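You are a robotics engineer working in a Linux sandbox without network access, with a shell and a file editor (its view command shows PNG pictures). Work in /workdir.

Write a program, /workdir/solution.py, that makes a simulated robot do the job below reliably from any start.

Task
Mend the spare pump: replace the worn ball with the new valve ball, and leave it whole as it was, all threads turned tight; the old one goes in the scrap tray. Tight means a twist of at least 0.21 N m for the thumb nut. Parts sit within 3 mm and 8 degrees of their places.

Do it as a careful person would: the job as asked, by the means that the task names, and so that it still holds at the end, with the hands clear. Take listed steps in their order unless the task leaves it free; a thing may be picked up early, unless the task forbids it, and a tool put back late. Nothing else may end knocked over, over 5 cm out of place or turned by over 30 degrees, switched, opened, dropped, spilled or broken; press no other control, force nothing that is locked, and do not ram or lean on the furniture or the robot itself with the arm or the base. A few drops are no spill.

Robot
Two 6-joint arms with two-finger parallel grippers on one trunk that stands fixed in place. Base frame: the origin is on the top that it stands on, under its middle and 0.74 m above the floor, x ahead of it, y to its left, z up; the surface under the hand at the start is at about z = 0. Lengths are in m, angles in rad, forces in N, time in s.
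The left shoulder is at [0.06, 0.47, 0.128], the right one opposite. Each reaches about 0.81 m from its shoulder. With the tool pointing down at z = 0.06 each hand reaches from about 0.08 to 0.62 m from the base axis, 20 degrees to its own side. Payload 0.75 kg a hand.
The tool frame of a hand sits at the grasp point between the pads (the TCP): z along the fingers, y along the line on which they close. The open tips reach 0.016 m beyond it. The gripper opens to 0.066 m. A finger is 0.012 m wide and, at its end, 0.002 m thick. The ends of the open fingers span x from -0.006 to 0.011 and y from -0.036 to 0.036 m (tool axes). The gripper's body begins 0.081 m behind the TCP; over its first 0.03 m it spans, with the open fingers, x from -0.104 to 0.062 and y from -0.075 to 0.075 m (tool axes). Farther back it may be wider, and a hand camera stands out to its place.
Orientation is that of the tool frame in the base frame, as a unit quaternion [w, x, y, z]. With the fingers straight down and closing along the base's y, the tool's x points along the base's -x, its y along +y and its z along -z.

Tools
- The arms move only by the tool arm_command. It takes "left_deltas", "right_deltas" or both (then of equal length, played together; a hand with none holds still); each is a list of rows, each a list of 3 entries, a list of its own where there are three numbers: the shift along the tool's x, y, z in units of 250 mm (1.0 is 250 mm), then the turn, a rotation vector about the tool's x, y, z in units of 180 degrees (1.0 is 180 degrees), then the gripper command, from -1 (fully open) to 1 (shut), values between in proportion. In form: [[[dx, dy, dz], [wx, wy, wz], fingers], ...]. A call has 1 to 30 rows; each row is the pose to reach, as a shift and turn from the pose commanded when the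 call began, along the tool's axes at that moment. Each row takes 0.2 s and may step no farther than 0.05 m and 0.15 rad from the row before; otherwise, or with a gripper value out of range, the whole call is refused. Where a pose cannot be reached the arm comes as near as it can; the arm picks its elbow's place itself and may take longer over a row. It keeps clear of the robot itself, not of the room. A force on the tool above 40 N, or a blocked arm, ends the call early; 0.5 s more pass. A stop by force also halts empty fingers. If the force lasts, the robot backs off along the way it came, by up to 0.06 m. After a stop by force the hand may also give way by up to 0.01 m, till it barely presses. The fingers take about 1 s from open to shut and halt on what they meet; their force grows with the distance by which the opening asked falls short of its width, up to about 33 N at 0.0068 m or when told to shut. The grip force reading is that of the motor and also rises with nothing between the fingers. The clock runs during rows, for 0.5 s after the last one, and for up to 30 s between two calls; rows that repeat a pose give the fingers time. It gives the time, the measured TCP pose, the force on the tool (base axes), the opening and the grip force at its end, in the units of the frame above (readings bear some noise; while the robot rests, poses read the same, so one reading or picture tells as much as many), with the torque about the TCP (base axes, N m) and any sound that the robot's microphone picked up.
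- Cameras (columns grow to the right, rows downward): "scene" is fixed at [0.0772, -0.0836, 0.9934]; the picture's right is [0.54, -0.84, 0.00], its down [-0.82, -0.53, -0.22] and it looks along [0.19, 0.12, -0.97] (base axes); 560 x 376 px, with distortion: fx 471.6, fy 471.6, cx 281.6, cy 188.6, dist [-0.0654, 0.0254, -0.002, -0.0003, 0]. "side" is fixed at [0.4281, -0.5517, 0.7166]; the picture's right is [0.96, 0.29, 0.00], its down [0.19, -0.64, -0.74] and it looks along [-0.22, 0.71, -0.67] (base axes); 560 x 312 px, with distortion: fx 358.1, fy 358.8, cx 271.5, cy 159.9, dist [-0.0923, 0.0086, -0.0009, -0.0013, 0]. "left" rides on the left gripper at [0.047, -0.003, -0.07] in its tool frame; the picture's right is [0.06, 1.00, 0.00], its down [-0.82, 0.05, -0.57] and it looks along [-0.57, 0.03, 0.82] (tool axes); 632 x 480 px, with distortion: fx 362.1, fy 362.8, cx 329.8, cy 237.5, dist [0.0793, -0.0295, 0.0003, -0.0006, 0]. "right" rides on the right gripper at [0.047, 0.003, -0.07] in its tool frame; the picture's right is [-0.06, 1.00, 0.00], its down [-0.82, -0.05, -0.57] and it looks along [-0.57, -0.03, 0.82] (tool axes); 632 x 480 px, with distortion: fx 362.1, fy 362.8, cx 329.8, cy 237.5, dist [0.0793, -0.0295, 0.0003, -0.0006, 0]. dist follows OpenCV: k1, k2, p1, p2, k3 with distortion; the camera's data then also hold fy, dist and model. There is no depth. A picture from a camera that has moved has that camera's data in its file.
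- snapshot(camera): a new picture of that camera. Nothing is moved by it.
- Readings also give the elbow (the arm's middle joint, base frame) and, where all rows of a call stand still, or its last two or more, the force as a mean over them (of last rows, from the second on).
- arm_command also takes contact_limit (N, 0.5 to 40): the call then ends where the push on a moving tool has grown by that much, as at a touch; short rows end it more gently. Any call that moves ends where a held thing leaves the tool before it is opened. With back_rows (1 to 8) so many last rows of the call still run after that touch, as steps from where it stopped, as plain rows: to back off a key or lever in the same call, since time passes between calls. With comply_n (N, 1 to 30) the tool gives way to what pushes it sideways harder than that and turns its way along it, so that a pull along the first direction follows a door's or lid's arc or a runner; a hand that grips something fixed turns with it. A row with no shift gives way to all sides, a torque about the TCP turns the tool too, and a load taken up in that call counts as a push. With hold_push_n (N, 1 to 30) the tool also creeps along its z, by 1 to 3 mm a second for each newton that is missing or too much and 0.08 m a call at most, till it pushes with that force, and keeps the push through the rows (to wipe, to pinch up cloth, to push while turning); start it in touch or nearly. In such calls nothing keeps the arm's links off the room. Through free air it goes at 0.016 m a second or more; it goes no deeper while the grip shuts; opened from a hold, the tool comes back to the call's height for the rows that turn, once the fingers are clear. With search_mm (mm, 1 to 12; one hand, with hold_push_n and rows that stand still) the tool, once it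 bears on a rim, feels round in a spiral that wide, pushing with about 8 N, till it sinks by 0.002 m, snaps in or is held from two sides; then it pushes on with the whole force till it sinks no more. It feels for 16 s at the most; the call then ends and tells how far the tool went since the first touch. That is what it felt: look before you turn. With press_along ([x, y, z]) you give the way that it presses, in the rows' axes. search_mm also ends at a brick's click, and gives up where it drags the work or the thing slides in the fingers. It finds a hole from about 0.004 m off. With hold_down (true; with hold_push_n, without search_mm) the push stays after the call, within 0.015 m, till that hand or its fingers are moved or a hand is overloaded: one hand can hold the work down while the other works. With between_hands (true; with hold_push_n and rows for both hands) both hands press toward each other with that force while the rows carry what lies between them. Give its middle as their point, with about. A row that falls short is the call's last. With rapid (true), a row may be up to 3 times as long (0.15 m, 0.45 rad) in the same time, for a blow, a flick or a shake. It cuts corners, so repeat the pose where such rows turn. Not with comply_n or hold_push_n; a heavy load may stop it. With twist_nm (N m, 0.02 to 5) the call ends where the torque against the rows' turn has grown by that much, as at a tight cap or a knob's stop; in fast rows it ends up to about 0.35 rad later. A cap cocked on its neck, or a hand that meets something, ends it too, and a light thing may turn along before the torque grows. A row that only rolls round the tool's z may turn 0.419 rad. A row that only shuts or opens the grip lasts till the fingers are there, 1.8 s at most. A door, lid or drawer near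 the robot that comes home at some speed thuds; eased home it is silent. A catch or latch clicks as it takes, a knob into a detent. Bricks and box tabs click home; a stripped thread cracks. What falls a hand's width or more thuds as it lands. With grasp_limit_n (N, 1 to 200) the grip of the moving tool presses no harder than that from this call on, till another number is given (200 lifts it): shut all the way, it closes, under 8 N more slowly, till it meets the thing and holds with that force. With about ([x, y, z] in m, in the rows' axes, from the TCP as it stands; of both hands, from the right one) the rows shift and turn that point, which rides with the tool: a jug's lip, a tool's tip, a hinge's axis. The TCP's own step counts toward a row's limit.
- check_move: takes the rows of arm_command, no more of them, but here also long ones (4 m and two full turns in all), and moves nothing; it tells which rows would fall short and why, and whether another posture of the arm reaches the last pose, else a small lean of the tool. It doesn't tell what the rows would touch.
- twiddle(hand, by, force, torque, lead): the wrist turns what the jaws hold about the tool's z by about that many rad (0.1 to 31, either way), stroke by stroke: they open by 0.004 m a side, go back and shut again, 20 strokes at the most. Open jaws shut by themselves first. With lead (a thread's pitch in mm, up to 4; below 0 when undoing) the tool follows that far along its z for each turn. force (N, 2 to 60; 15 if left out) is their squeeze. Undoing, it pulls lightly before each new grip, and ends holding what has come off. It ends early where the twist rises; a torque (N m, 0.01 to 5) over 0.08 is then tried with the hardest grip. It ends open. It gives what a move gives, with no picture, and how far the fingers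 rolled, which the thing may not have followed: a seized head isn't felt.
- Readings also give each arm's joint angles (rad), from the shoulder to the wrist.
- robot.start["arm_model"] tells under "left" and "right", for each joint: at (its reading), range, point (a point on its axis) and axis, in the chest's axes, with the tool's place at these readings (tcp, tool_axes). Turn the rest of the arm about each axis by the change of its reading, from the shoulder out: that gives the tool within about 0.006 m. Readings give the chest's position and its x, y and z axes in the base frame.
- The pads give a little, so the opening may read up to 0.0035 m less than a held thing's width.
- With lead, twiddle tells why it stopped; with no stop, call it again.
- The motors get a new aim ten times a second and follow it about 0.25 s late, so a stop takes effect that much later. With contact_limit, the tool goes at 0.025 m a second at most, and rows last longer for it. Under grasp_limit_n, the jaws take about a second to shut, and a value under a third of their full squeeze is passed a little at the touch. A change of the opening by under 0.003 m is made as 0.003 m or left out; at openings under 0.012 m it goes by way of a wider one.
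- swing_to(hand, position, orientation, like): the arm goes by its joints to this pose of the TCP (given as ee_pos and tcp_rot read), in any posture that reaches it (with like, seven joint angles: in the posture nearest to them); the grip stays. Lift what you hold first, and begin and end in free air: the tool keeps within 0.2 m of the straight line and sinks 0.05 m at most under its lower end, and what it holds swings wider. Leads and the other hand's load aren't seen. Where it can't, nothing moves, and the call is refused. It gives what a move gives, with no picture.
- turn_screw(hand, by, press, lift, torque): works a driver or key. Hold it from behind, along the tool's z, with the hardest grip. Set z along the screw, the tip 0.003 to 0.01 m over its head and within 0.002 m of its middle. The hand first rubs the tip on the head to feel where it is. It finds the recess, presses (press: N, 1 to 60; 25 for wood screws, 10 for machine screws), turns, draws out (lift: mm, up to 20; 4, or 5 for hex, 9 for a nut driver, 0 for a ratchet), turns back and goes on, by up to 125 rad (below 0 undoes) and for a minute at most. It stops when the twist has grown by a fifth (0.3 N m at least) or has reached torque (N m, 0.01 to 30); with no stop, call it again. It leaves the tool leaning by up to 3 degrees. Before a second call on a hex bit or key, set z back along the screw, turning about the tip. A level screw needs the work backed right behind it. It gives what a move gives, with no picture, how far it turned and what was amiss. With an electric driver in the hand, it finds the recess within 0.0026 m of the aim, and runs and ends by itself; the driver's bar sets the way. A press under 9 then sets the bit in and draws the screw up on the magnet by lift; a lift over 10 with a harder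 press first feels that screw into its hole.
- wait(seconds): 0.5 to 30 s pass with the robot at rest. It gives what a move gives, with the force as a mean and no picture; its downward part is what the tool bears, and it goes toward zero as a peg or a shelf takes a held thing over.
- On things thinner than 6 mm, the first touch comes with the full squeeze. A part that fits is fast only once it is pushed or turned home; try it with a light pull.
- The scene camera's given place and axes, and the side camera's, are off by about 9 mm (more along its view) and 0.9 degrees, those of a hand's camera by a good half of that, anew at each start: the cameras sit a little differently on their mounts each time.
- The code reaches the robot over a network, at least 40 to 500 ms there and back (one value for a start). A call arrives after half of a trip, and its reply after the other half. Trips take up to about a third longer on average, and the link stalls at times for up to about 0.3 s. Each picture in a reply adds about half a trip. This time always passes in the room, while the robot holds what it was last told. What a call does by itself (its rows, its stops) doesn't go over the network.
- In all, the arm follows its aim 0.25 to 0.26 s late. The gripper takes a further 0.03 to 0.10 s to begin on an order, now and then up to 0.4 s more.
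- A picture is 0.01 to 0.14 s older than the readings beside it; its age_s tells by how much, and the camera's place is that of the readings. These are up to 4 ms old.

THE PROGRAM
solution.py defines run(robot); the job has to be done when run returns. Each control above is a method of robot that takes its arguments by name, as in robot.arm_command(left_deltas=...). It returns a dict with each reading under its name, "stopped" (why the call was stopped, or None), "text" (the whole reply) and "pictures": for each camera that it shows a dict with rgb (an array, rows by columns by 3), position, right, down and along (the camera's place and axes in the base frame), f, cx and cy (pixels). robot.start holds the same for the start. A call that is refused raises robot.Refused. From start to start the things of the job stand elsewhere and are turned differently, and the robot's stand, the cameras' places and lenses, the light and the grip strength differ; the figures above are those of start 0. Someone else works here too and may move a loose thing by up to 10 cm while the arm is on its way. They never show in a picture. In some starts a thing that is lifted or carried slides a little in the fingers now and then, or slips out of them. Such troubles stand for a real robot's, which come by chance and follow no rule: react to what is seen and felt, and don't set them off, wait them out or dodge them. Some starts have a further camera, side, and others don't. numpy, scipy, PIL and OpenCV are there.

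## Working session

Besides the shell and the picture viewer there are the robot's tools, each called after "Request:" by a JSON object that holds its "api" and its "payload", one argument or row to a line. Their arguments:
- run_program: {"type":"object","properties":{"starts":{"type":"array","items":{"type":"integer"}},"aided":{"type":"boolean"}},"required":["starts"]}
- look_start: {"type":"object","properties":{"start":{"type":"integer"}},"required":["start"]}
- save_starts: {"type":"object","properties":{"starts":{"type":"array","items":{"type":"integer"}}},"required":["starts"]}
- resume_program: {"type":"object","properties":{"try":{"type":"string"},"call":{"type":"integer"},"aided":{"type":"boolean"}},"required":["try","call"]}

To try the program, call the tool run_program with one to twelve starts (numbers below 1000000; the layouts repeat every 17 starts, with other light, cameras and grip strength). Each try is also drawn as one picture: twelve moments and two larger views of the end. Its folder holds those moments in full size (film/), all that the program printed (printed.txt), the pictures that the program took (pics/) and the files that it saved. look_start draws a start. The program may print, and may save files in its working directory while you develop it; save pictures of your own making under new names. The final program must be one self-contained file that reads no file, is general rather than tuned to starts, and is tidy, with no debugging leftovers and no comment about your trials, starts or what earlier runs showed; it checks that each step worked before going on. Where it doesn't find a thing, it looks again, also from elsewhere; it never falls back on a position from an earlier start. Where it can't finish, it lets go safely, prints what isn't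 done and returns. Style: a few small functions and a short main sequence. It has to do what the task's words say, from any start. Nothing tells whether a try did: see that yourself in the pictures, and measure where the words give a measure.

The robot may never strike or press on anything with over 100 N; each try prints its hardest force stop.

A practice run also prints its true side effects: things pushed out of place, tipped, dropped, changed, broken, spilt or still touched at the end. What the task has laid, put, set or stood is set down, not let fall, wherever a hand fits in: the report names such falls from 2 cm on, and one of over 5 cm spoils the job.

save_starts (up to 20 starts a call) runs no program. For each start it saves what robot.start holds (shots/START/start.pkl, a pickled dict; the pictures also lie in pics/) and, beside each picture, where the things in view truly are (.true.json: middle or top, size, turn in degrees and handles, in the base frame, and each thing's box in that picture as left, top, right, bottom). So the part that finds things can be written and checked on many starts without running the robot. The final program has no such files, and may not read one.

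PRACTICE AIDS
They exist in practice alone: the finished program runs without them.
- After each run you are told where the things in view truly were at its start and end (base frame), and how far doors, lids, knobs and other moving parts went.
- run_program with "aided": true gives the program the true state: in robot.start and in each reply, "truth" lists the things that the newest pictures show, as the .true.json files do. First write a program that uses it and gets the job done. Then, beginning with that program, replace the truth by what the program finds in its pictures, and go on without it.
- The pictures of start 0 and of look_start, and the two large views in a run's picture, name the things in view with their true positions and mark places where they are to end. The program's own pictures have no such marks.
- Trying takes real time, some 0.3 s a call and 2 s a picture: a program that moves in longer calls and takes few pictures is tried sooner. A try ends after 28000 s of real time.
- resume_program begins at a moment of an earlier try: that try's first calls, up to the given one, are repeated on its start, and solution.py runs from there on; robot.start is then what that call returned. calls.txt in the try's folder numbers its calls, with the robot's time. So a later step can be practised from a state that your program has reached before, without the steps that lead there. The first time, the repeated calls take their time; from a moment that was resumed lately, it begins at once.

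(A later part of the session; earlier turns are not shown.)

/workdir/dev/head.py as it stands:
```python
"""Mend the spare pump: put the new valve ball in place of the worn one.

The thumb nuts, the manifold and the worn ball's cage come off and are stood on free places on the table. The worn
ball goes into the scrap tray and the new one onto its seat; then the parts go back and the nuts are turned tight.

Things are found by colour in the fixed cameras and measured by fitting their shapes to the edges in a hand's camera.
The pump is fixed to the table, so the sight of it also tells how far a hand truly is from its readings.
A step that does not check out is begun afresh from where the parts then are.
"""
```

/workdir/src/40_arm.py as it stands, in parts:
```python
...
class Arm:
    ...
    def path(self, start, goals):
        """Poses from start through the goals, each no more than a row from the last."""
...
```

```bash
cd /workdir && cat src/80_steps.py dev/m1.py
```

```text
# ---------------------------------------------------------------- handling parts

def reach_for(bench, part, prices):
    """Bring the open fingers round a part, looking at it on the way; returns the arm."""
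    for _ in range(4):
        arm, grasp, _ = hover(bench, part, prices)
        arm.move(backed(part.frame @ grasp, 0.035))
        if spot(bench, arm, part, 0.008):
            arm.settle(backed(part.frame @ grasp, 0.02), 2 * MM, 5 * MM, 6)
            arm.settle(backed(part.frame @ grasp, 0.008), 2 * MM, 5 * MM, 2)
            arm.settle(part.frame @ grasp, MM, 1.5 * MM, 7)
            if (part.fitted or spot(bench, arm, part, 0.005)) and size(arm.miss(part.frame @ grasp)[:3]) < 5 * MM:
                return arm
        bench.failed.append(bench.chosen)
        arm.move(backed(arm.tool, 0.06))
    raise Mishap(f"the hand does not get to the {part.name}")


def lift_off(arm, part):
    """Grip a part and draw it clear of the pump; False where it is held fast."""
    arm.grip(part.width - PINCH, grasp_limit_n=200)
    st(arm, 'grip')  #D
    if abs(arm.width - part.width + 2 * MM) > 3.7 * MM:
        raise Mishap(f"the fingers did not get hold of the {part.name}")
    arm.load, arm.hold, part.fitted = part, inv(arm.tool) @ part.frame, False
    if part.frame[2, 3] > DECK / 2 and not arm.lift(part.place[2, 3] + part.entry + 2 * MM - part.frame[2, 3]):
        arm.unload().fitted = True
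    return not part.fitted


def pick_up(bench, part, prices):
    """Get a part into a hand, unless it is in one, and see how it is held; returns the arm."""
    if not bench.holder(part) and not lift_off(reach_for(bench, part, prices), part):
        raise Mishap(f"the {part.name} is stuck")
    check_hold(bench.holder(part))
    return bench.holder(part)


def let_go(arm):
    """Open the fingers round the load and draw back."""
    arm.unload()
    arm.nudge(UP * 2.5 * MM)
    arm.grip(arm.width + SLACK)
    st(arm, 'open')  #D
    arm.move(backed(arm.tool, 0.06))


def carry(bench, arm, frame, height):
    """Take the load to a height above a pose; returns the pose as turned to suit the hand."""
    tool = bench.choose(arm.load, arm.load.placings(frame, arm.hold), {arm: 0})[1]
    bench.visit(arm, raised(tool, height))
    return tool @ arm.hold


def set_down(arm, frame):
    """Put the load down by touch at a pose just below it."""
    part, tool = arm.load, frame @ inv(arm.hold)
    arm.settle(raised(tool, 0.012), 3 * MM, 5 * MM, 3)
    if not arm.lower(raised(tool, -0.025)):
        raise Mishap(f"nothing bears the {part.name}")
    let_go(arm)
    part.frame = pose((*part.frame[:2, 3], part.bottom(frame) - part.bottom(np.eye(4))), UP * heading(part.frame))


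def effort(bench, arm, frame):
    """What it costs an arm to stand its load at a pose; a wrist near the end of its range counts against it."""
    with contextlib.suppress(Mishap):
        ways = bench.ways(arm.load, arm.load.placings(frame, arm.hold), [arm])
        return min(cost + 3 * DEAR * (abs(arm.posture(tool)[5]) > 2) for cost, _, tool in ways)
    return np.inf


def free_place(bench, part, arms=None, helpers=()):
    """The arm and the pose on the bare table that suit a part best; any helpers have to reach it too."""
    arms = arms or [arm for arm, price in bench.prices(part, bench.pump @ part.place).items() if price < 3]
    askew = any(arm.load is part and not arm.holds_straight() for arm in arms)
    room, manifold, best = np.minimum(bench.room, bench.headroom - (0.09 if askew else 0.04)), bench.manifold, []
    if manifold.fitted and part is not manifold:
        kept = free_place(bench, manifold)[1]
        room = np.minimum(room, MANIFOLD[0].at(kept).distances(GRID))
    for yaw in np.radians(np.arange(-90, 91, 15)) if part is manifold else [0]:
        end = np.int32(np.round(np.array([np.cos(yaw), -np.sin(yaw)]) * 21 * (part is manifold)))
        line = cv2.line(np.zeros((43, 43), np.uint8), (21 - end).tolist(), (21 + end).tolist(), 1)
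        spare = cv2.erode(room, line) - (0.055 if part is manifold else 0.045)
        for arm in arms:
            spans = np.array([size(GRID[..., :2] - each.shoulder[:2]) for each in (arm, *helpers)])
            score = (np.minimum(3 * spare, 0.2 * spare).clip(max=0.006)
                     - 0.07 * size(GRID - bench.pump[:3, 3] - (0, arm.sign * 0.2, 0))
                     - (np.abs(spans - 0.38) - 0.12).clip(0).max(0) * (0.3 if helpers else 1)
                     - 0.004 * abs(yaw) - 0.1 * size(arm.shoulder - apply(bench.pump, part.place[:3, 3])))
            frame = pose(GRID.reshape(-1, 3)[score.argmax()], UP * yaw)
            best.append((score.max() - (effort(bench, arm, frame) / 1000 if askew else 0), arm, frame))
            best[-1] += (spare.ravel()[score.argmax()],)  #D
    say('free', part.name, [(e[1].side, e[2][:2, 3], round(np.degrees(heading(e[2]))), round(e[3], 3)) for e in [max(best, key=lambda entry: entry[0])]])  #D
    arm, frame = max(best, key=lambda entry: entry[0])[1:3]
    return arm, raised(frame, -part.bottom(frame))


def park(bench, arm, helpers=()):
    """Stand the load on a free place on the table; one that is held askew comes to rest as it may."""
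    part = arm.load
    frame = carry(bench, arm, free_place(bench, part, [arm], helpers)[1], 0.035)
    check_hold(arm)
    part.lost = not arm.holds_straight()
    set_down(arm, frame)
    spot(bench, arm, part)
    if part.lost:
        raise Mishap(f"the {part.name} is not where it was put")
    take_stock(bench)


def fetch(bench, part, frame):
    """Get a part straight into a hand that can put it at a pose; returns the arm."""
    prices = bench.prices(part, frame)
    for _ in range(4):
        arm = pick_up(bench, part, prices)
        if prices[arm] < DEAR and arm.holds_straight():
            return arm
        park(bench, arm, bench.arms if prices[arm] >= DEAR else ())
    raise Mishap(f"no hand gets a good grip on the {part.name}")


def take_off(bench, part):
    """Take a part off the pump and stand it on the table."""
    if part.shape is NUT and part.fitted:
        unscrew(bench, part)
    park(bench, pick_up(bench, part, bench.favour(free_place(bench, part)[0])))


def scrap(bench, ball):
    """Lay a ball in the scrap tray."""
    for _ in range(4):
        if not (ball.fitted or bench.holder(ball)) and red_round(hover(bench, ball)[2], ball.frame, 11):
            return
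        bench.tray = look_round(bench, find_tray, "scrap tray")
        target = raised(bench.tray, 4 * MM + BALL_RADIUS)
        arm = fetch(bench, ball, target)
        frame = carry(bench, arm, target, 0.045)
        if red_round(check_hold(arm).without(ball.solids()), frame, 40):
            set_down(arm, frame)
    raise Mishap(f"the {ball.name} is not in the scrap tray")


def line_up(bench, arm):
    """Bring the load just above its place on the pump; returns the pose that it is to have there.

    The manifold hides the pump from the hand's camera, so it is held a little aside for the first look.
    """
    part = arm.load
    frame = carry(bench, arm, bench.pump @ part.place, part.entry + 0.028 + 4 * MM * part.weight)
    if part.shape is MANIFOLD:
        arm.nudge(arm.tool[:3, 0] * (-0.028, -0.028, 0))
    bench.sight(arm, check_hold(arm), (0.004, 0.03))
    for height in (0.015, 0.006):
        goal = raised(frame, part.entry + height) @ inv(arm.hold)
        if not arm.holds_straight():
            break
        arm.nudge(arm.miss(goal) * (1, 1, 0, 1, 1, 1))
        arm.lower(goal)
        with contextlib.suppress(Mishap):
            bench.sight(arm, check_hold(arm), (0.002, 0.01))
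        cmp('held', bench, part, arm.tool @ arm.hold)  #D
    if not arm.holds_straight():
        raise Mishap(f"the {part.name} has shifted in the fingers")
    return frame


def insert(bench, arm, short):
    """Lower the load into its place on the pump, or to that far short of it, and let go.

    If it stops too soon, the hand takes another look at it and then, unless it is a ball, feels round for the place.
    """
    part, frame = arm.load, line_up(bench, arm)
    arm.lower(raised(frame, short - 0.008) @ inv(arm.hold))
    for attempt in range(2 if part.shape is BALL else 4):
        if attempt > 1:
            arm.send(np.zeros((5, 6)), hold_push_n=5, search_mm=4)
        if attempt:
            check_hold(arm)
            cmp('stuck', bench, part, arm.tool @ arm.hold)  #D
        off = gap(frame, arm.tool @ arm.hold)
        if off[2] < short + part.play and size(off[:2]) < 5 * MM:
            return let_go(arm)
    raise Mishap(f"the {part.name} does not go into its place")


def inspect(bench, part, short):
    """See that a part sits in its place, or no more than that far short of it."""
    hover(bench, part, bench.favour(min(bench.arms, key=lambda arm: size(gap(arm.tool, part.frame)[:3]))))
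    off = gap(bench.pump @ part.place, part.frame)
    part.fitted = bool(part.fitted and size(off[:2]) < 2.2 * MM and -3.5 * MM < off[2] < short + 3.5 * MM
                       and angle(part.frame[:3, 2], UP) < 0.06)
    if not part.fitted:
        raise Mishap(f"the {part.name} does not sit in its place")


def put_on(bench, part, short=0.0):
    """Bring a part to its place on the pump, or that far short of it; every other attempt takes a fresh grip."""
    if bench.holder(part) and not bench.attempt % 2:
        park(bench, bench.holder(part))
    if not part.fitted:
        insert(bench, fetch(bench, part, bench.pump @ part.place), short)
        part.frame, part.fitted, part.lost = raised(bench.pump @ part.place, short), True, False
    inspect(bench, part, short)


# ---------------------------------------------------------------- the nuts

def stroke(arm, nut, way, squeeze, **options):
    """Turn a nut by the wrist's whole range: off (way 1) or on (way -1)."""
    arm.grip(nut.width + 10 * MM)
    miss = apply(nut.frame, UP * (nut.waist + PAD)) - arm.tool[:3, 3]
    st(arm, 'loose ' + str((miss * 1000).round(1)))  #D
    if size(miss * (1, 1, 0.5)) > MM:
        arm.nudge(miss / 2)
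    arm.roll_to(-way * ROLL)
    if arm.stopped:
        raise Mishap(f"the hand cannot turn round the {nut.name}")
    arm.grip(nut.width - PINCH, grasp_limit_n=squeeze)
    arm.roll_to(way * ROLL, way * PITCH * UP, **options)
    st(arm, 'stroke')  #D
    height = nut.frame[2, 3] + (arm.posture(arm.read)[5] + way * ROLL) / (2 * np.pi) * PITCH
    nut.frame[2, 3] = np.clip(height, nut.place[2, 3], nut.place[2, 3] + THREAD)


def unscrew(bench, nut):
    """Turn a nut till it lifts off its stud."""
    arm = reach_for(bench, nut, bench.favour(bench.arms[bench.nuts.index(nut)]))
    for _ in range(12):
        stroke(arm, nut, 1, 200)
        if nut.frame[2, 3] - nut.place[2, 3] > THREAD - 0.6 * MM and lift_off(arm, nut):
            return
    raise Mishap(f"the {nut.name} does not come off")


def tighten(arm, nut):
    """Turn a nut on in small steps with the hardest grip; True once the twist is well above what counts as tight."""
    arm.grip(nut.width + 10 * MM)
    arm.roll_to(0.5)
    arm.grip(nut.width - PINCH, grasp_limit_n=200)
    twists = [0.0]
    for _ in range(20):
        arm.roll_to(arm.posture(arm.aim)[5] - 0.03)
        twists.append(arm.torque[2])
        if np.mean(twists[-2:]) > 1.7 * TIGHT or len(twists) > 8 and max(twists) < TIGHT / 2:
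            break
    say('tight', np.array(twists))  #D
    return np.convolve(twists, (0.5, 0.5)).max() > 1.35 * TIGHT


def screw_on(bench, nut):
    """Set a nut on its stud, run it down with a light grip and turn it tight."""
    put_on(bench, nut, THREAD)
    arm = reach_for(bench, nut, bench.favour(bench.arms[bench.nuts.index(nut)]))
    for _ in range(11):
        stroke(arm, nut, -1, 10 + 5 * bench.attempt, twist_nm=0.1)
        if arm.stopped and tighten(arm, nut):
            break
    else:
        raise Mishap(f"the {nut.name} does not get tight")
    arm.grip(nut.width + SLACK)
    arm.move(backed(arm.tool, 0.06))
    inspect(bench, nut, THREAD)
    if nut.frame[2, 3] > nut.place[2, 3] + 0.55 * THREAD:
        take_off(bench, nut)
        raise Mishap(f"the {nut.name} jammed before it was home")


# ---------------------------------------------------------------- the job

def withdraw(bench):
    """Open the fingers that hold no load and take the arms out of the way."""
    for arm in bench.arms:
        if not arm.load and arm.holding():
            arm.grip(min(WIDE, arm.width + 12 * MM))
    bench.make_way()


def persist(bench, step, part):
    """Do a step, starting it afresh after a mishap."""
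    bench.failed = []
    for attempt in range(8):
        bench.attempt = attempt
        try:
            if attempt:
                withdraw(bench)
            return step(bench, part)
        except (Mishap, bench.robot.Refused) as mishap:
            print(f"Mishap: {mishap}.")
            bench.failed.append(bench.chosen)
            say('MISHAP', mishap)  #D
    raise Trouble("a step failed again and again")


def cage_in(bench, ball):
    """Put the cage over the new ball, and see that the ball is still under it."""
    cage = bench.cages[0]
    put_on(bench, cage)
    if redness(bench, cage) > HUES[ball.colour][0] / 3:
        persist(bench, take_off, cage)
        persist(bench, put_on, ball)
        raise Mishap(f"the {ball.name} did not show in its cage")


def lay_aside(bench, arm):
    """Lower the load, just as it is held, onto what is below the arm's home."""
    bench.make_way()
    arm.move(raised(arm.tool, 0.08 - arm.load.bottom(arm.load.frame)))
    if arm.lower(raised(arm.tool, -0.1)):
        let_go(arm)


def clear_hands(bench):
    """Put down whatever is still held and withdraw."""
    for put_down, arm in itertools.product((park, lay_aside), bench.arms):
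        with contextlib.suppress(Trouble, bench.robot.Refused):
            if arm.load:
                put_down(bench, arm)
    with contextlib.suppress(Trouble, bench.robot.Refused):
        withdraw(bench)


def plan(bench):
    """The steps, each with its part. The other cage is only checked, and the left nut is tried again at the end."""
    left_nut, right_nut = bench.nuts
    cage, other_cage = bench.cages
    return [(find, bench.new_ball),
            (take_off, left_nut), (take_off, right_nut), (take_off, bench.manifold),
            (single_out, bench.worn_ball), (take_off, cage), (scrap, bench.worn_ball),
            (put_on, bench.new_ball), (cage_in, bench.new_ball), (put_on, other_cage), (put_on, bench.manifold),
            (screw_on, left_nut), (screw_on, right_nut), (screw_on, left_nut)]


def run(robot):
    bench = Bench(robot)
    steps = plan(bench)
    try:
        while steps:
            persist(bench, *steps[0])
            steps.pop(0)
        print("The pump is mended.")
    except (Trouble, robot.Refused) as trouble:
        undone = "; ".join(f"{step.__name__.replace('_', ' ')} the {part.name}" for step, part in steps)
        print(f"Stopped: {trouble}. Not done: {undone}.")
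    clear_hands(bench)
```

```bash
cd /workdir && ./final.sh && cp -r src src_036 && cp solution.py final_036.py
```

```text
unused globals []
unused methods []
unused attrs set()
1601 lines; longest functions [(20, 'recognise'), (21, 'hover'), (21, 'line_up'), (21, 'locate'), (22, 'free_place'), (29, 'fit_edges')]
```

Request:
{"api": "run_program", "payload": {
  "starts": [242,243,244,245,246,247,248,249,250,251,252,253]
}}

```text
start 242: the program ran to its end; ended at 944 s after 584 calls; force stops 0; side effects: none; picture: runs/036_start242/film.png
truly, at the start (base frame, m): valve ball middle [0.393, 0.041, 0.011], turned 95.0 degrees; manifold middle [0.235, 0.01, 0.122], turned -90.0 degrees; thumb nut middle [0.235, 0.12, 0.11], turned -90.0 degrees; thumb nut middle [0.235, -0.1, 0.11], turned -90.0 degrees; pump scrap top [0.293, 0.223, 0.004], turned -62.0 degrees; scrap tray middle [0.293, 0.223, 0.015], turned -62.0 degrees; ball rest middle [0.315, -0.24, 0.006], turned -90.0 degrees; leaflet middle [0.536, 0.063, 0.133], turned -90.0 degrees
truly, at the end (base frame, m): valve ball middle [0.235, -0.034, 0.108], turned 109.0 degrees; manifold middle [0.236, 0.01, 0.122], turned -90.0 degrees; thumb nut middle [0.235, 0.12, 0.11], turned -141.0 degrees; thumb nut middle [0.235, -0.1, 0.11], turned -106.0 degrees; worn ball middle [0.299, 0.232, 0.015], turned 17.0 degrees; pump scrap top [0.293, 0.223, 0.004], turned -62.0 degrees; ball rest middle [0.315, -0.24, 0.006], turned -90.0 degrees; scrap tray middle [0.293, 0.223, 0.015], turned -62.0 degrees; sealed spares carton middle [0.595, 0.375, 0.015], turned -84.0 degrees; sealed spares carton middle [0.595, -0.355, 0.015], turned -94.0 degrees; sealed lacquer tin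 middle [0.605, 0.54, 0.039], turned -45.0 degrees; painted swatch middle [0.615, -0.51, 0.009], turned -120.0 degrees
The pump is mended.

start 243: the program ran to its end; ended at 875 s after 617 calls; force stops 0; side effects: none; picture: runs/036_start243/film.png
truly, at the start (base frame, m): valve ball middle [0.137, -0.198, 0.011], turned -30.0 degrees; manifold middle [0.185, 0.06, 0.122], turned -90.0 degrees; thumb nut middle [0.185, 0.17, 0.11], turned -90.0 degrees; thumb nut middle [0.185, -0.05, 0.11], turned -90.0 degrees; pump scrap top [0.313, 0.113, 0.004], turned 19.0 degrees; scrap tray middle [0.313, 0.113, 0.015], turned 19.0 degrees; leaflet middle [0.517, 0.079, 0.133], turned -94.0 degrees; ball rest middle [0.265, -0.19, 0.006], turned -90.0 degrees; sealed spares carton middle [0.545, 0.425, 0.015], turned -84.0 degrees
truly, at the end (base frame, m): valve ball middle [0.185, 0.015, 0.108], turned -43.0 degrees; manifold middle [0.186, 0.06, 0.122], turned -90.0 degrees; thumb nut middle [0.185, 0.17, 0.11], turned 44.0 degrees; thumb nut middle [0.185, -0.05, 0.11], turned -109.0 degrees; worn ball middle [0.318, 0.114, 0.015], turned -103.0 degrees; pump scrap top [0.314, 0.112, 0.004], turned 19.0 degrees; ball rest middle [0.265, -0.19, 0.006], turned -90.0 degrees; sealed spares carton middle [0.545, 0.425, 0.015], turned -84.0 degrees; sealed spares carton middle [0.545, -0.305, 0.015], turned -94.0 degrees; painted swatch middle [0.565, -0.46, 0.009], turned -120.0 degrees; sealed lacquer tin middle [0.555, 0.59, 0.039], turned -45.0 degrees; scrap tray middle [0.314, 0.112, 0.015], turned 19.0 degrees
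Mishap: the left nut slipped out of the fingers.
The pump is mended.

start 244: the program ran to its end; ended at 824 s after 620 calls; force stops 0; side effects: none; picture: runs/036_start244/film.png
truly, at the start (base frame, m): valve ball middle [0.38, -0.078, 0.011], turned -170.0 degrees; manifold middle [0.235, 0.01, 0.122], turned -90.0 degrees; thumb nut middle [0.235, 0.12, 0.11], turned -90.0 degrees; thumb nut middle [0.235, -0.1, 0.11], turned -90.0 degrees; pump scrap top [0.324, 0.236, 0.004], turned 66.0 degrees; scrap tray middle [0.324, 0.236, 0.015], turned 66.0 degrees; ball rest middle [0.315, -0.24, 0.006], turned -90.0 degrees; leaflet middle [0.53, 0.008, 0.133], turned -94.0 degrees
truly, at the end (base frame, m): valve ball middle [0.236, -0.035, 0.108], turned -174.0 degrees; manifold middle [0.236, 0.009, 0.122], turned -90.0 degrees; thumb nut middle [0.235, 0.12, 0.11], turned 47.0 degrees; thumb nut middle [0.235, -0.1, 0.11], turned -117.0 degrees; worn ball middle [0.332, 0.245, 0.015], turned -42.0 degrees; pump scrap top [0.326, 0.235, 0.004], turned 66.0 degrees; ball rest middle [0.315, -0.24, 0.006], turned -90.0 degrees; scrap tray middle [0.326, 0.235, 0.015], turned 66.0 degrees; sealed spares carton middle [0.595, 0.375, 0.015], turned -84.0 degrees; sealed spares carton middle [0.595, -0.355, 0.015], turned -94.0 degrees; sealed lacquer tin middle [0.605, 0.54, 0.039], turned -45.0 degrees; painted swatch middle [0.615, -0.51, 0.009], turned -120.0 degrees
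The pump is mended.

start 245: the program ran to its end; ended at 916 s after 591 calls; force stops 0; side effects: none; picture: runs/036_start245/film.png
truly, at the start (base frame, m): valve ball middle [0.472, -0.304, 0.011], turned -47.0 degrees; manifold middle [0.285, -0.04, 0.122], turned -90.0 degrees; thumb nut middle [0.285, 0.07, 0.11], turned -90.0 degrees; thumb nut middle [0.285, -0.15, 0.11], turned -90.0 degrees; pump scrap top [0.282, 0.188, 0.004], turned -118.0 degrees; scrap tray middle [0.282, 0.188, 0.015], turned -118.0 degrees; ball rest middle [0.365, -0.29, 0.006], turned -90.0 degrees; leaflet middle [0.575, -0.008, 0.133], turned -96.0 degrees
truly, at the end (base frame, m): manifold middle [0.285, -0.04, 0.122], turned -90.0 degrees; thumb nut middle [0.285, 0.07, 0.11], turned -143.0 degrees; thumb nut middle [0.285, -0.15, 0.11], turned -111.0 degrees; worn ball middle [0.287, 0.193, 0.015], turned 139.0 degrees; pump scrap top [0.282, 0.187, 0.004], turned -118.0 degrees; ball rest middle [0.365, -0.29, 0.006], turned -90.0 degrees; scrap tray middle [0.282, 0.187, 0.015], turned -118.0 degrees; sealed spares carton middle [0.645, -0.405, 0.015], turned -94.0 degrees; sealed lacquer tin middle [0.655, 0.49, 0.039], turned -45.0 degrees
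The pump is mended.

start 246: the program ran to its end; ended at 733 s after 594 calls; force stops 0; side effects: none; picture: runs/036_start246/film.png
truly, at the start (base frame, m): valve ball middle [0.36, 0.009, 0.011], turned -64.0 degrees; manifold middle [0.235, 0.01, 0.122], turned -90.0 degrees; thumb nut middle [0.235, 0.12, 0.11], turned -90.0 degrees; thumb nut middle [0.235, -0.1, 0.11], turned -90.0 degrees; pump scrap top [0.271, 0.222, 0.004], turned 19.0 degrees; scrap tray middle [0.271, 0.222, 0.015], turned 19.0 degrees; leaflet middle [0.541, -0.01, 0.133], turned -79.0 degrees; ball rest middle [0.315, -0.24, 0.006], turned -90.0 degrees
truly, at the end (base frame, m): manifold middle [0.235, 0.01, 0.122], turned -90.0 degrees; thumb nut middle [0.235, 0.12, 0.11], turned -133.0 degrees; thumb nut middle [0.235, -0.1, 0.11], turned -104.0 degrees; worn ball middle [0.268, 0.217, 0.015], turned -55.0 degrees; pump scrap top [0.271, 0.222, 0.004], turned 19.0 degrees; ball rest middle [0.315, -0.24, 0.006], turned -90.0 degrees; scrap tray middle [0.271, 0.222, 0.015], turned 19.0 degrees; sealed spares carton middle [0.595, -0.355, 0.015], turned -94.0 degrees; sealed spares carton middle [0.595, 0.375, 0.015], turned -84.0 degrees; sealed lacquer tin middle [0.605, 0.54, 0.039], turned -45.0 degrees; painted swatch middle [0.615, -0.51, 0.009], turned -120.0 degrees
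The pump is mended.

start 247: the program ran to its end; ended at 873 s after 621 calls; force stops 0; side effects: none; picture: runs/036_start247/film.png
truly, at the start (base frame, m): valve ball middle [0.326, -0.143, 0.011], turned -38.0 degrees; manifold middle [0.185, 0.06, 0.122], turned -90.0 degrees; thumb nut middle [0.185, 0.17, 0.11], turned -90.0 degrees; thumb nut middle [0.185, -0.05, 0.11], turned -90.0 degrees; pump scrap top [0.325, 0.072, 0.004], turned -65.0 degrees; scrap tray middle [0.325, 0.072, 0.015], turned -65.0 degrees; ball rest middle [0.265, -0.19, 0.006], turned -90.0 degrees; leaflet middle [0.515, 0.088, 0.133], turned -89.0 degrees; sealed spares carton middle [0.545, -0.305, 0.015], turned -94.0 degrees
truly, at the end (base frame, m): valve ball middle [0.185, 0.015, 0.108], turned 22.0 degrees; manifold middle [0.184, 0.061, 0.122], turned -90.0 degrees; thumb nut middle [0.185, 0.17, 0.11], turned 124.0 degrees; thumb nut middle [0.185, -0.05, 0.11], turned -110.0 degrees; worn ball middle [0.323, 0.076, 0.015], turned -5.0 degrees; pump scrap top [0.325, 0.072, 0.004], turned -65.0 degrees; ball rest middle [0.265, -0.19, 0.006], turned -90.0 degrees; sealed spares carton middle [0.545, 0.425, 0.015], turned -84.0 degrees; sealed spares carton middle [0.545, -0.305, 0.015], turned -94.0 degrees; painted swatch middle [0.565, -0.46, 0.009], turned -120.0 degrees; sealed lacquer tin middle [0.555, 0.59, 0.039], turned -45.0 degrees; scrap tray middle [0.325, 0.072, 0.015], turned -65.0 degrees; sealed lacquer tin middle [0.555, -0.69, 0.039], turned -113.0 degrees
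The pump is mended.

start 248: the program ran to its end; ended at 755 s after 592 calls; force stops 0; side effects: none; picture: runs/036_start248/film.png
truly, at the start (base frame, m): valve ball middle [0.447, -0.164, 0.011], turned 161.0 degrees; manifold middle [0.285, -0.04, 0.122], turned -90.0 degrees; thumb nut middle [0.285, 0.07, 0.11], turned -90.0 degrees; thumb nut middle [0.285, -0.15, 0.11], turned -90.0 degrees; pump scrap top [0.392, 0.197, 0.004], turned -147.0 degrees; ball rest middle [0.365, -0.29, 0.006], turned -90.0 degrees; scrap tray middle [0.392, 0.197, 0.015], turned -147.0 degrees; leaflet middle [0.6, -0.042, 0.133], turned -87.0 degrees
truly, at the end (base frame, m): valve ball middle [0.285, -0.085, 0.108], turned 132.0 degrees; manifold middle [0.284, -0.039, 0.122], turned -90.0 degrees; thumb nut middle [0.285, 0.07, 0.11], turned -143.0 degrees; thumb nut middle [0.285, -0.15, 0.11], turned -112.0 degrees; worn ball middle [0.392, 0.197, 0.015], turned 62.0 degrees; pump scrap top [0.393, 0.196, 0.004], turned -147.0 degrees; ball rest middle [0.365, -0.29, 0.006], turned -90.0 degrees; scrap tray middle [0.393, 0.196, 0.015], turned -147.0 degrees; sealed spares carton middle [0.645, -0.405, 0.015], turned -94.0 degrees
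The pump is mended.

start 249: the program ran to its end; ended at 772 s after 588 calls; force stops 0; side effects: none; picture: runs/036_start249/film.png
truly, at the start (base frame, m): valve ball middle [0.175, -0.164, 0.011], turned -114.0 degrees; manifold middle [0.285, -0.04, 0.122], turned -90.0 degrees; thumb nut middle [0.285, 0.07, 0.11], turned -90.0 degrees; thumb nut middle [0.285, -0.15, 0.11], turned -90.0 degrees; pump scrap top [0.322, 0.16, 0.004], turned -2.0 degrees; scrap tray middle [0.322, 0.16, 0.015], turned -2.0 degrees; ball rest middle [0.365, -0.29, 0.006], turned -90.0 degrees; leaflet middle [0.566, -0.029, 0.133], turned -71.0 degrees
truly, at the end (base frame, m): valve ball middle [0.285, -0.085, 0.108], turned -67.0 degrees; manifold middle [0.285, -0.041, 0.122], turned -90.0 degrees; thumb nut middle [0.285, 0.07, 0.11], turned -154.0 degrees; thumb nut middle [0.285, -0.15, 0.11], turned -111.0 degrees; worn ball middle [0.321, 0.147, 0.015], turned -155.0 degrees; pump scrap top [0.324, 0.158, 0.004], turned -2.0 degrees; ball rest middle [0.365, -0.29, 0.006], turned -90.0 degrees; scrap tray middle [0.324, 0.158, 0.015], turned -2.0 degrees; sealed spares carton middle [0.645, -0.405, 0.015], turned -94.0 degrees; sealed lacquer tin middle [0.655, 0.49, 0.039], turned -45.0 degrees
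The pump is mended.

start 250: the program ran to its end; ended at 791 s after 610 calls; force stops 0; side effects: none; picture: runs/036_start250/film.png
truly, at the start (base frame, m): valve ball middle [0.29, -0.056, 0.011], turned 47.0 degrees; manifold middle [0.185, -0.04, 0.122], turned -90.0 degrees; thumb nut middle [0.185, 0.07, 0.11], turned -90.0 degrees; thumb nut middle [0.185, -0.15, 0.11], turned -90.0 degrees; pump scrap top [0.299, 0.252, 0.004], turned -81.0 degrees; leaflet middle [0.472, -0.098, 0.133], turned -96.0 degrees; ball rest middle [0.265, -0.29, 0.006], turned -90.0 degrees; scrap tray middle [0.299, 0.252, 0.015], turned -81.0 degrees; sealed spares carton middle [0.545, -0.405, 0.015], turned -94.0 degrees
truly, at the end (base frame, m): valve ball middle [0.184, -0.084, 0.108], turned -27.0 degrees; manifold middle [0.184, -0.039, 0.122], turned -90.0 degrees; thumb nut middle [0.185, 0.07, 0.11], turned -106.0 degrees; thumb nut middle [0.185, -0.15, 0.11], turned -116.0 degrees; worn ball middle [0.302, 0.251, 0.015], turned -7.0 degrees; pump scrap top [0.299, 0.251, 0.004], turned -81.0 degrees; ball rest middle [0.265, -0.29, 0.006], turned -90.0 degrees; scrap tray middle [0.299, 0.251, 0.015], turned -81.0 degrees; sealed spares carton middle [0.545, -0.405, 0.015], turned -94.0 degrees; sealed lacquer tin middle [0.555, 0.49, 0.039], turned -45.0 degrees; sealed spares carton middle [0.545, 0.325, 0.015], turned -84.0 degrees; painted swatch middle [0.565, -0.56, 0.009], turned -120.0 degrees; leaflet middle [0.472, -0.098, 0.133], turned -96.0 degrees
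The pump is mended.

start 251: the program ran to its end; ended at 875 s after 686 calls; force stops 0; side effects: none; picture: runs/036_start251/film.png
truly, at the start (base frame, m): valve ball middle [0.09, -0.025, 0.011], turned 23.0 degrees; manifold middle [0.235, 0.06, 0.122], turned -90.0 degrees; thumb nut middle [0.235, 0.17, 0.11], turned -90.0 degrees; thumb nut middle [0.235, -0.05, 0.11], turned -90.0 degrees; pump scrap top [0.304, 0.279, 0.004], turned 7.0 degrees; scrap tray middle [0.304, 0.279, 0.015], turned 7.0 degrees; leaflet middle [0.503, 0.088, 0.133], turned -85.0 degrees; ball rest middle [0.315, -0.19, 0.006], turned -90.0 degrees; painted swatch middle [0.615, -0.46, 0.009], turned -120.0 degrees; sealed spares carton middle [0.595, 0.425, 0.015], turned -84.0 degrees
truly, at the end (base frame, m): valve ball middle [0.235, 0.016, 0.108], turned 161.0 degrees; manifold middle [0.236, 0.061, 0.122], turned -90.0 degrees; thumb nut middle [0.235, 0.17, 0.11], turned 23.0 degrees; thumb nut middle [0.235, -0.05, 0.11], turned -107.0 degrees; worn ball middle [0.303, 0.283, 0.015], turned 69.0 degrees; pump scrap top [0.304, 0.279, 0.004], turned 7.0 degrees; scrap tray middle [0.304, 0.279, 0.015], turned 7.0 degrees; ball rest middle [0.315, -0.19, 0.006], turned -90.0 degrees; sealed spares carton middle [0.595, 0.425, 0.015], turned -84.0 degrees; sealed spares carton middle [0.595, -0.305, 0.015], turned -94.0 degrees; painted swatch middle [0.615, -0.46, 0.009], turned -120.0 degrees; sealed lacquer tin middle [0.605, 0.59, 0.039], turned -45.0 degrees; leaflet middle [0.503, 0.088, 0.133], turned -85.0 degrees
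Mishap: the left nut slipped out of the fingers.
The pump is mended.

start 252: the program ran to its end; ended at 997 s after 624 calls; force stops 0; side effects: none; picture: runs/036_start252/film.png
truly, at the start (base frame, m): valve ball middle [0.298, -0.094, 0.011], turned 169.0 degrees; manifold middle [0.185, -0.04, 0.122], turned -90.0 degrees; thumb nut middle [0.185, 0.07, 0.11], turned -90.0 degrees; thumb nut middle [0.185, -0.15, 0.11], turned -90.0 degrees; pump scrap top [0.166, 0.222, 0.004], turned 177.0 degrees; leaflet middle [0.495, -0.077, 0.133], turned -93.0 degrees; ball rest middle [0.265, -0.29, 0.006], turned -90.0 degrees; scrap tray middle [0.166, 0.222, 0.015], turned 177.0 degrees; sealed spares carton middle [0.545, -0.405, 0.015], turned -94.0 degrees
truly, at the end (base frame, m): valve ball middle [0.186, -0.085, 0.108], turned 95.0 degrees; manifold middle [0.186, -0.041, 0.122], turned -90.0 degrees; thumb nut middle [0.185, 0.07, 0.11], turned -137.0 degrees; thumb nut middle [0.185, -0.15, 0.11], turned -118.0 degrees; worn ball middle [0.172, 0.227, 0.015], turned -108.0 degrees; pump scrap top [0.166, 0.221, 0.004], turned 177.0 degrees; ball rest middle [0.265, -0.29, 0.006], turned -90.0 degrees; scrap tray middle [0.166, 0.221, 0.015], turned 177.0 degrees; sealed lacquer tin middle [0.555, 0.49, 0.039], turned -45.0 degrees; sealed spares carton middle [0.545, -0.405, 0.015], turned -94.0 degrees; sealed spares carton middle [0.545, 0.325, 0.015], turned -84.0 degrees; painted swatch middle [0.565, -0.56, 0.009], turned -120.0 degrees; leaflet middle [0.495, -0.077, 0.133], turned -93.0 degrees
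The pump is mended.

start 253: the program ran to its end; ended at 849 s after 613 calls; force stops 0; side effects: none; picture: runs/036_start253/film.png
truly, at the start (base frame, m): valve ball middle [0.274, 0.118, 0.011], turned 132.0 degrees; manifold middle [0.135, 0.01, 0.122], turned -90.0 degrees; thumb nut middle [0.135, 0.12, 0.11], turned -90.0 degrees; thumb nut middle [0.135, -0.1, 0.11], turned -90.0 degrees; pump scrap top [0.084, 0.193, 0.004], turned -158.0 degrees; leaflet middle [0.412, -0.002, 0.133], turned -80.0 degrees; scrap tray middle [0.084, 0.193, 0.015], turned -158.0 degrees; sealed spares carton middle [0.495, -0.355, 0.015], turned -94.0 degrees; painted swatch middle [0.515, -0.51, 0.009], turned -120.0 degrees; sealed spares carton middle [0.495, 0.375, 0.015], turned -84.0 degrees; ball rest middle [0.215, -0.24, 0.006], turned -90.0 degrees; sealed lacquer tin middle [0.505, -0.74, 0.039], turned -113.0 degrees
truly, at the end (base frame, m): valve ball middle [0.135, -0.034, 0.108], turned -27.0 degrees; manifold middle [0.134, 0.011, 0.122], turned -90.0 degrees; thumb nut middle [0.135, 0.12, 0.11], turned 126.0 degrees; thumb nut middle [0.135, -0.1, 0.11], turned -104.0 degrees; worn ball middle [0.085, 0.193, 0.015], turned 146.0 degrees; pump scrap top [0.085, 0.191, 0.004], turned -158.0 degrees; ball rest middle [0.215, -0.24, 0.006], turned -90.0 degrees; sealed spares carton middle [0.495, 0.375, 0.015], turned -84.0 degrees; sealed spares carton middle [0.495, -0.355, 0.015], turned -94.0 degrees; sealed lacquer tin middle [0.505, 0.54, 0.039], turned -45.0 degrees; painted swatch middle [0.515, -0.51, 0.009], turned -120.0 degrees; scrap tray middle [0.085, 0.191, 0.015], turned -158.0 degrees
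The pump is mended.
```

View /workdir/runs/036_start245/film.png

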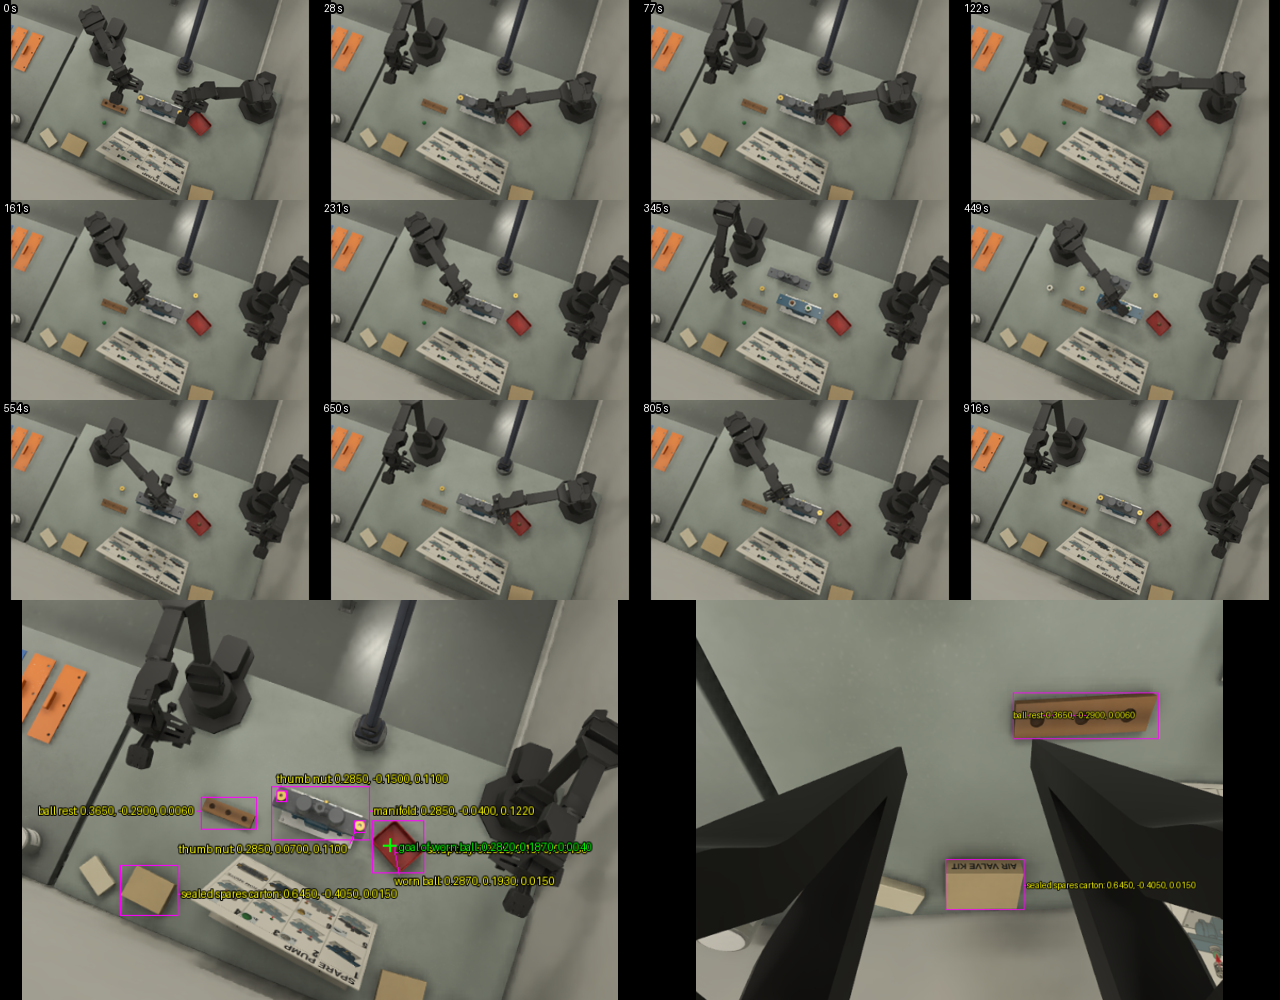

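```bash
cd /workdir && ls runs/036_start245 && ls runs/036_start245/pics | grep png | tr '\n' ' ' && echo && head -30 runs/036_start243/calls.txt | cut -c1-200
```

```text
calls.txt
film
film.png
pics
printed.txt
solution.py
000_left.png 000_right.png 000_scene.png 000_side.png 006_left.png 007_right.png 008_scene.png 011_left.png 013_left.png 016_scene.png 019_left.png 021_left.png 081_left.png 085_left.png 098_left.png 102_scene.png 104_right.png 107_right.png 160_right.png 164_right.png 176_right.png 178_scene.png 180_right.png 182_right.png 199_right.png 201_right.png 213_right.png 215_scene.png 217_left.png 220_right.png 223_right.png 225_right.png 237_right.png 240_right.png 252_right.png 254_scene.png 255_scene.png 258_left.png 260_left.png 272_left.png 276_left.png 290_left.png 294_right.png 296_right.png 301_right.png 303_right.png 305_right.png 310_right.png 317_right.png 326_right.png 328_right.png 330_right.png 336_right.png 338_right.png 340_right.png 343_right.png 345_right.png 367_right.png 369_right.png 371_right.png 374_right.png 376_right.png 382_right.png 384_right.png 387_right.png 393_right.png 403_right.png 423_right.png 428_left.png 430_left.png 435_left.png 437_left.png 439_left.png 445_left.png 450_left.png 461_left.png 463_left.png 465_left.png 515_left.png 520_right.png 522_right.png 528_right.png 530_right.png 532_right.png 537_right.png 543_right.png 554_right.png 556_right.png 558_right.png 611_right.png 615_left.png 617_left.png 619_left.png 641_left.png 
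1 1.9 s arm_command
2 2.8 s swing_to
3 5.3 s arm_command
4 6.2 s swing_to
5 6.4 s snapshot
6 7.0 s snapshot
7 7.5 s snapshot
8 11.8 s arm_command
9 12.0 s snapshot
10 16.3 s arm_command
11 16.5 s snapshot
12 21.9 s arm_command
13 22.1 s snapshot
14 23.4 s arm_command
15 23.6 s snapshot
16 24.8 s arm_command
17 25.7 s arm_command
18 26.6 s arm_command
19 27.5 s arm_command
20 28.9 s arm_command
21 31.0 s arm_command
22 32.3 s arm_command
23 35.8 s arm_command
24 37.3 s arm_command
25 38.2 s arm_command
26 41.8 s arm_command
27 43.1 s arm_command
28 46.7 s arm_command
29 48.2 s arm_command
30 49.1 s arm_command
```

```bash
cd /workdir && cat > t60.py <<'E'
import sys,glob,cv2,numpy as np,os,re
# montage of the hand pictures with the most green near the middle, late in the run
run=sys.argv[1]
ims=[]
for d in sorted(glob.glob(f'runs/{run}_start*')):
    best=None
    for f in sorted(glob.glob(d+'/pics/*.png')):
        if 'scene' in f or 'side' in f: continue
        im=cv2.imread(f); c=im[120:330,200:440].astype(int)
        g=((c[...,1]>c[...,2]*1.6)&(c[...,1]>c[...,0]*1.2)&(c[...,1]>25)).sum()
        if g>300: best=(f,im)
    im=cv2.resize(best[1],(316,240)); cv2.putText(im,d[-3:]+' '+os.path.basename(best[0]),(4,16),0,0.5,(0,255,255),1); ims.append(im)
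while len(ims)%4: ims.append(ims[0]*0)
cv2.imwrite('view/a.jpg',np.vstack([np.hstack(ims[i:i+4]) for i in range(0,len(ims),4)]))
E
python3 t60.py 036
```

```text
(no output)
```

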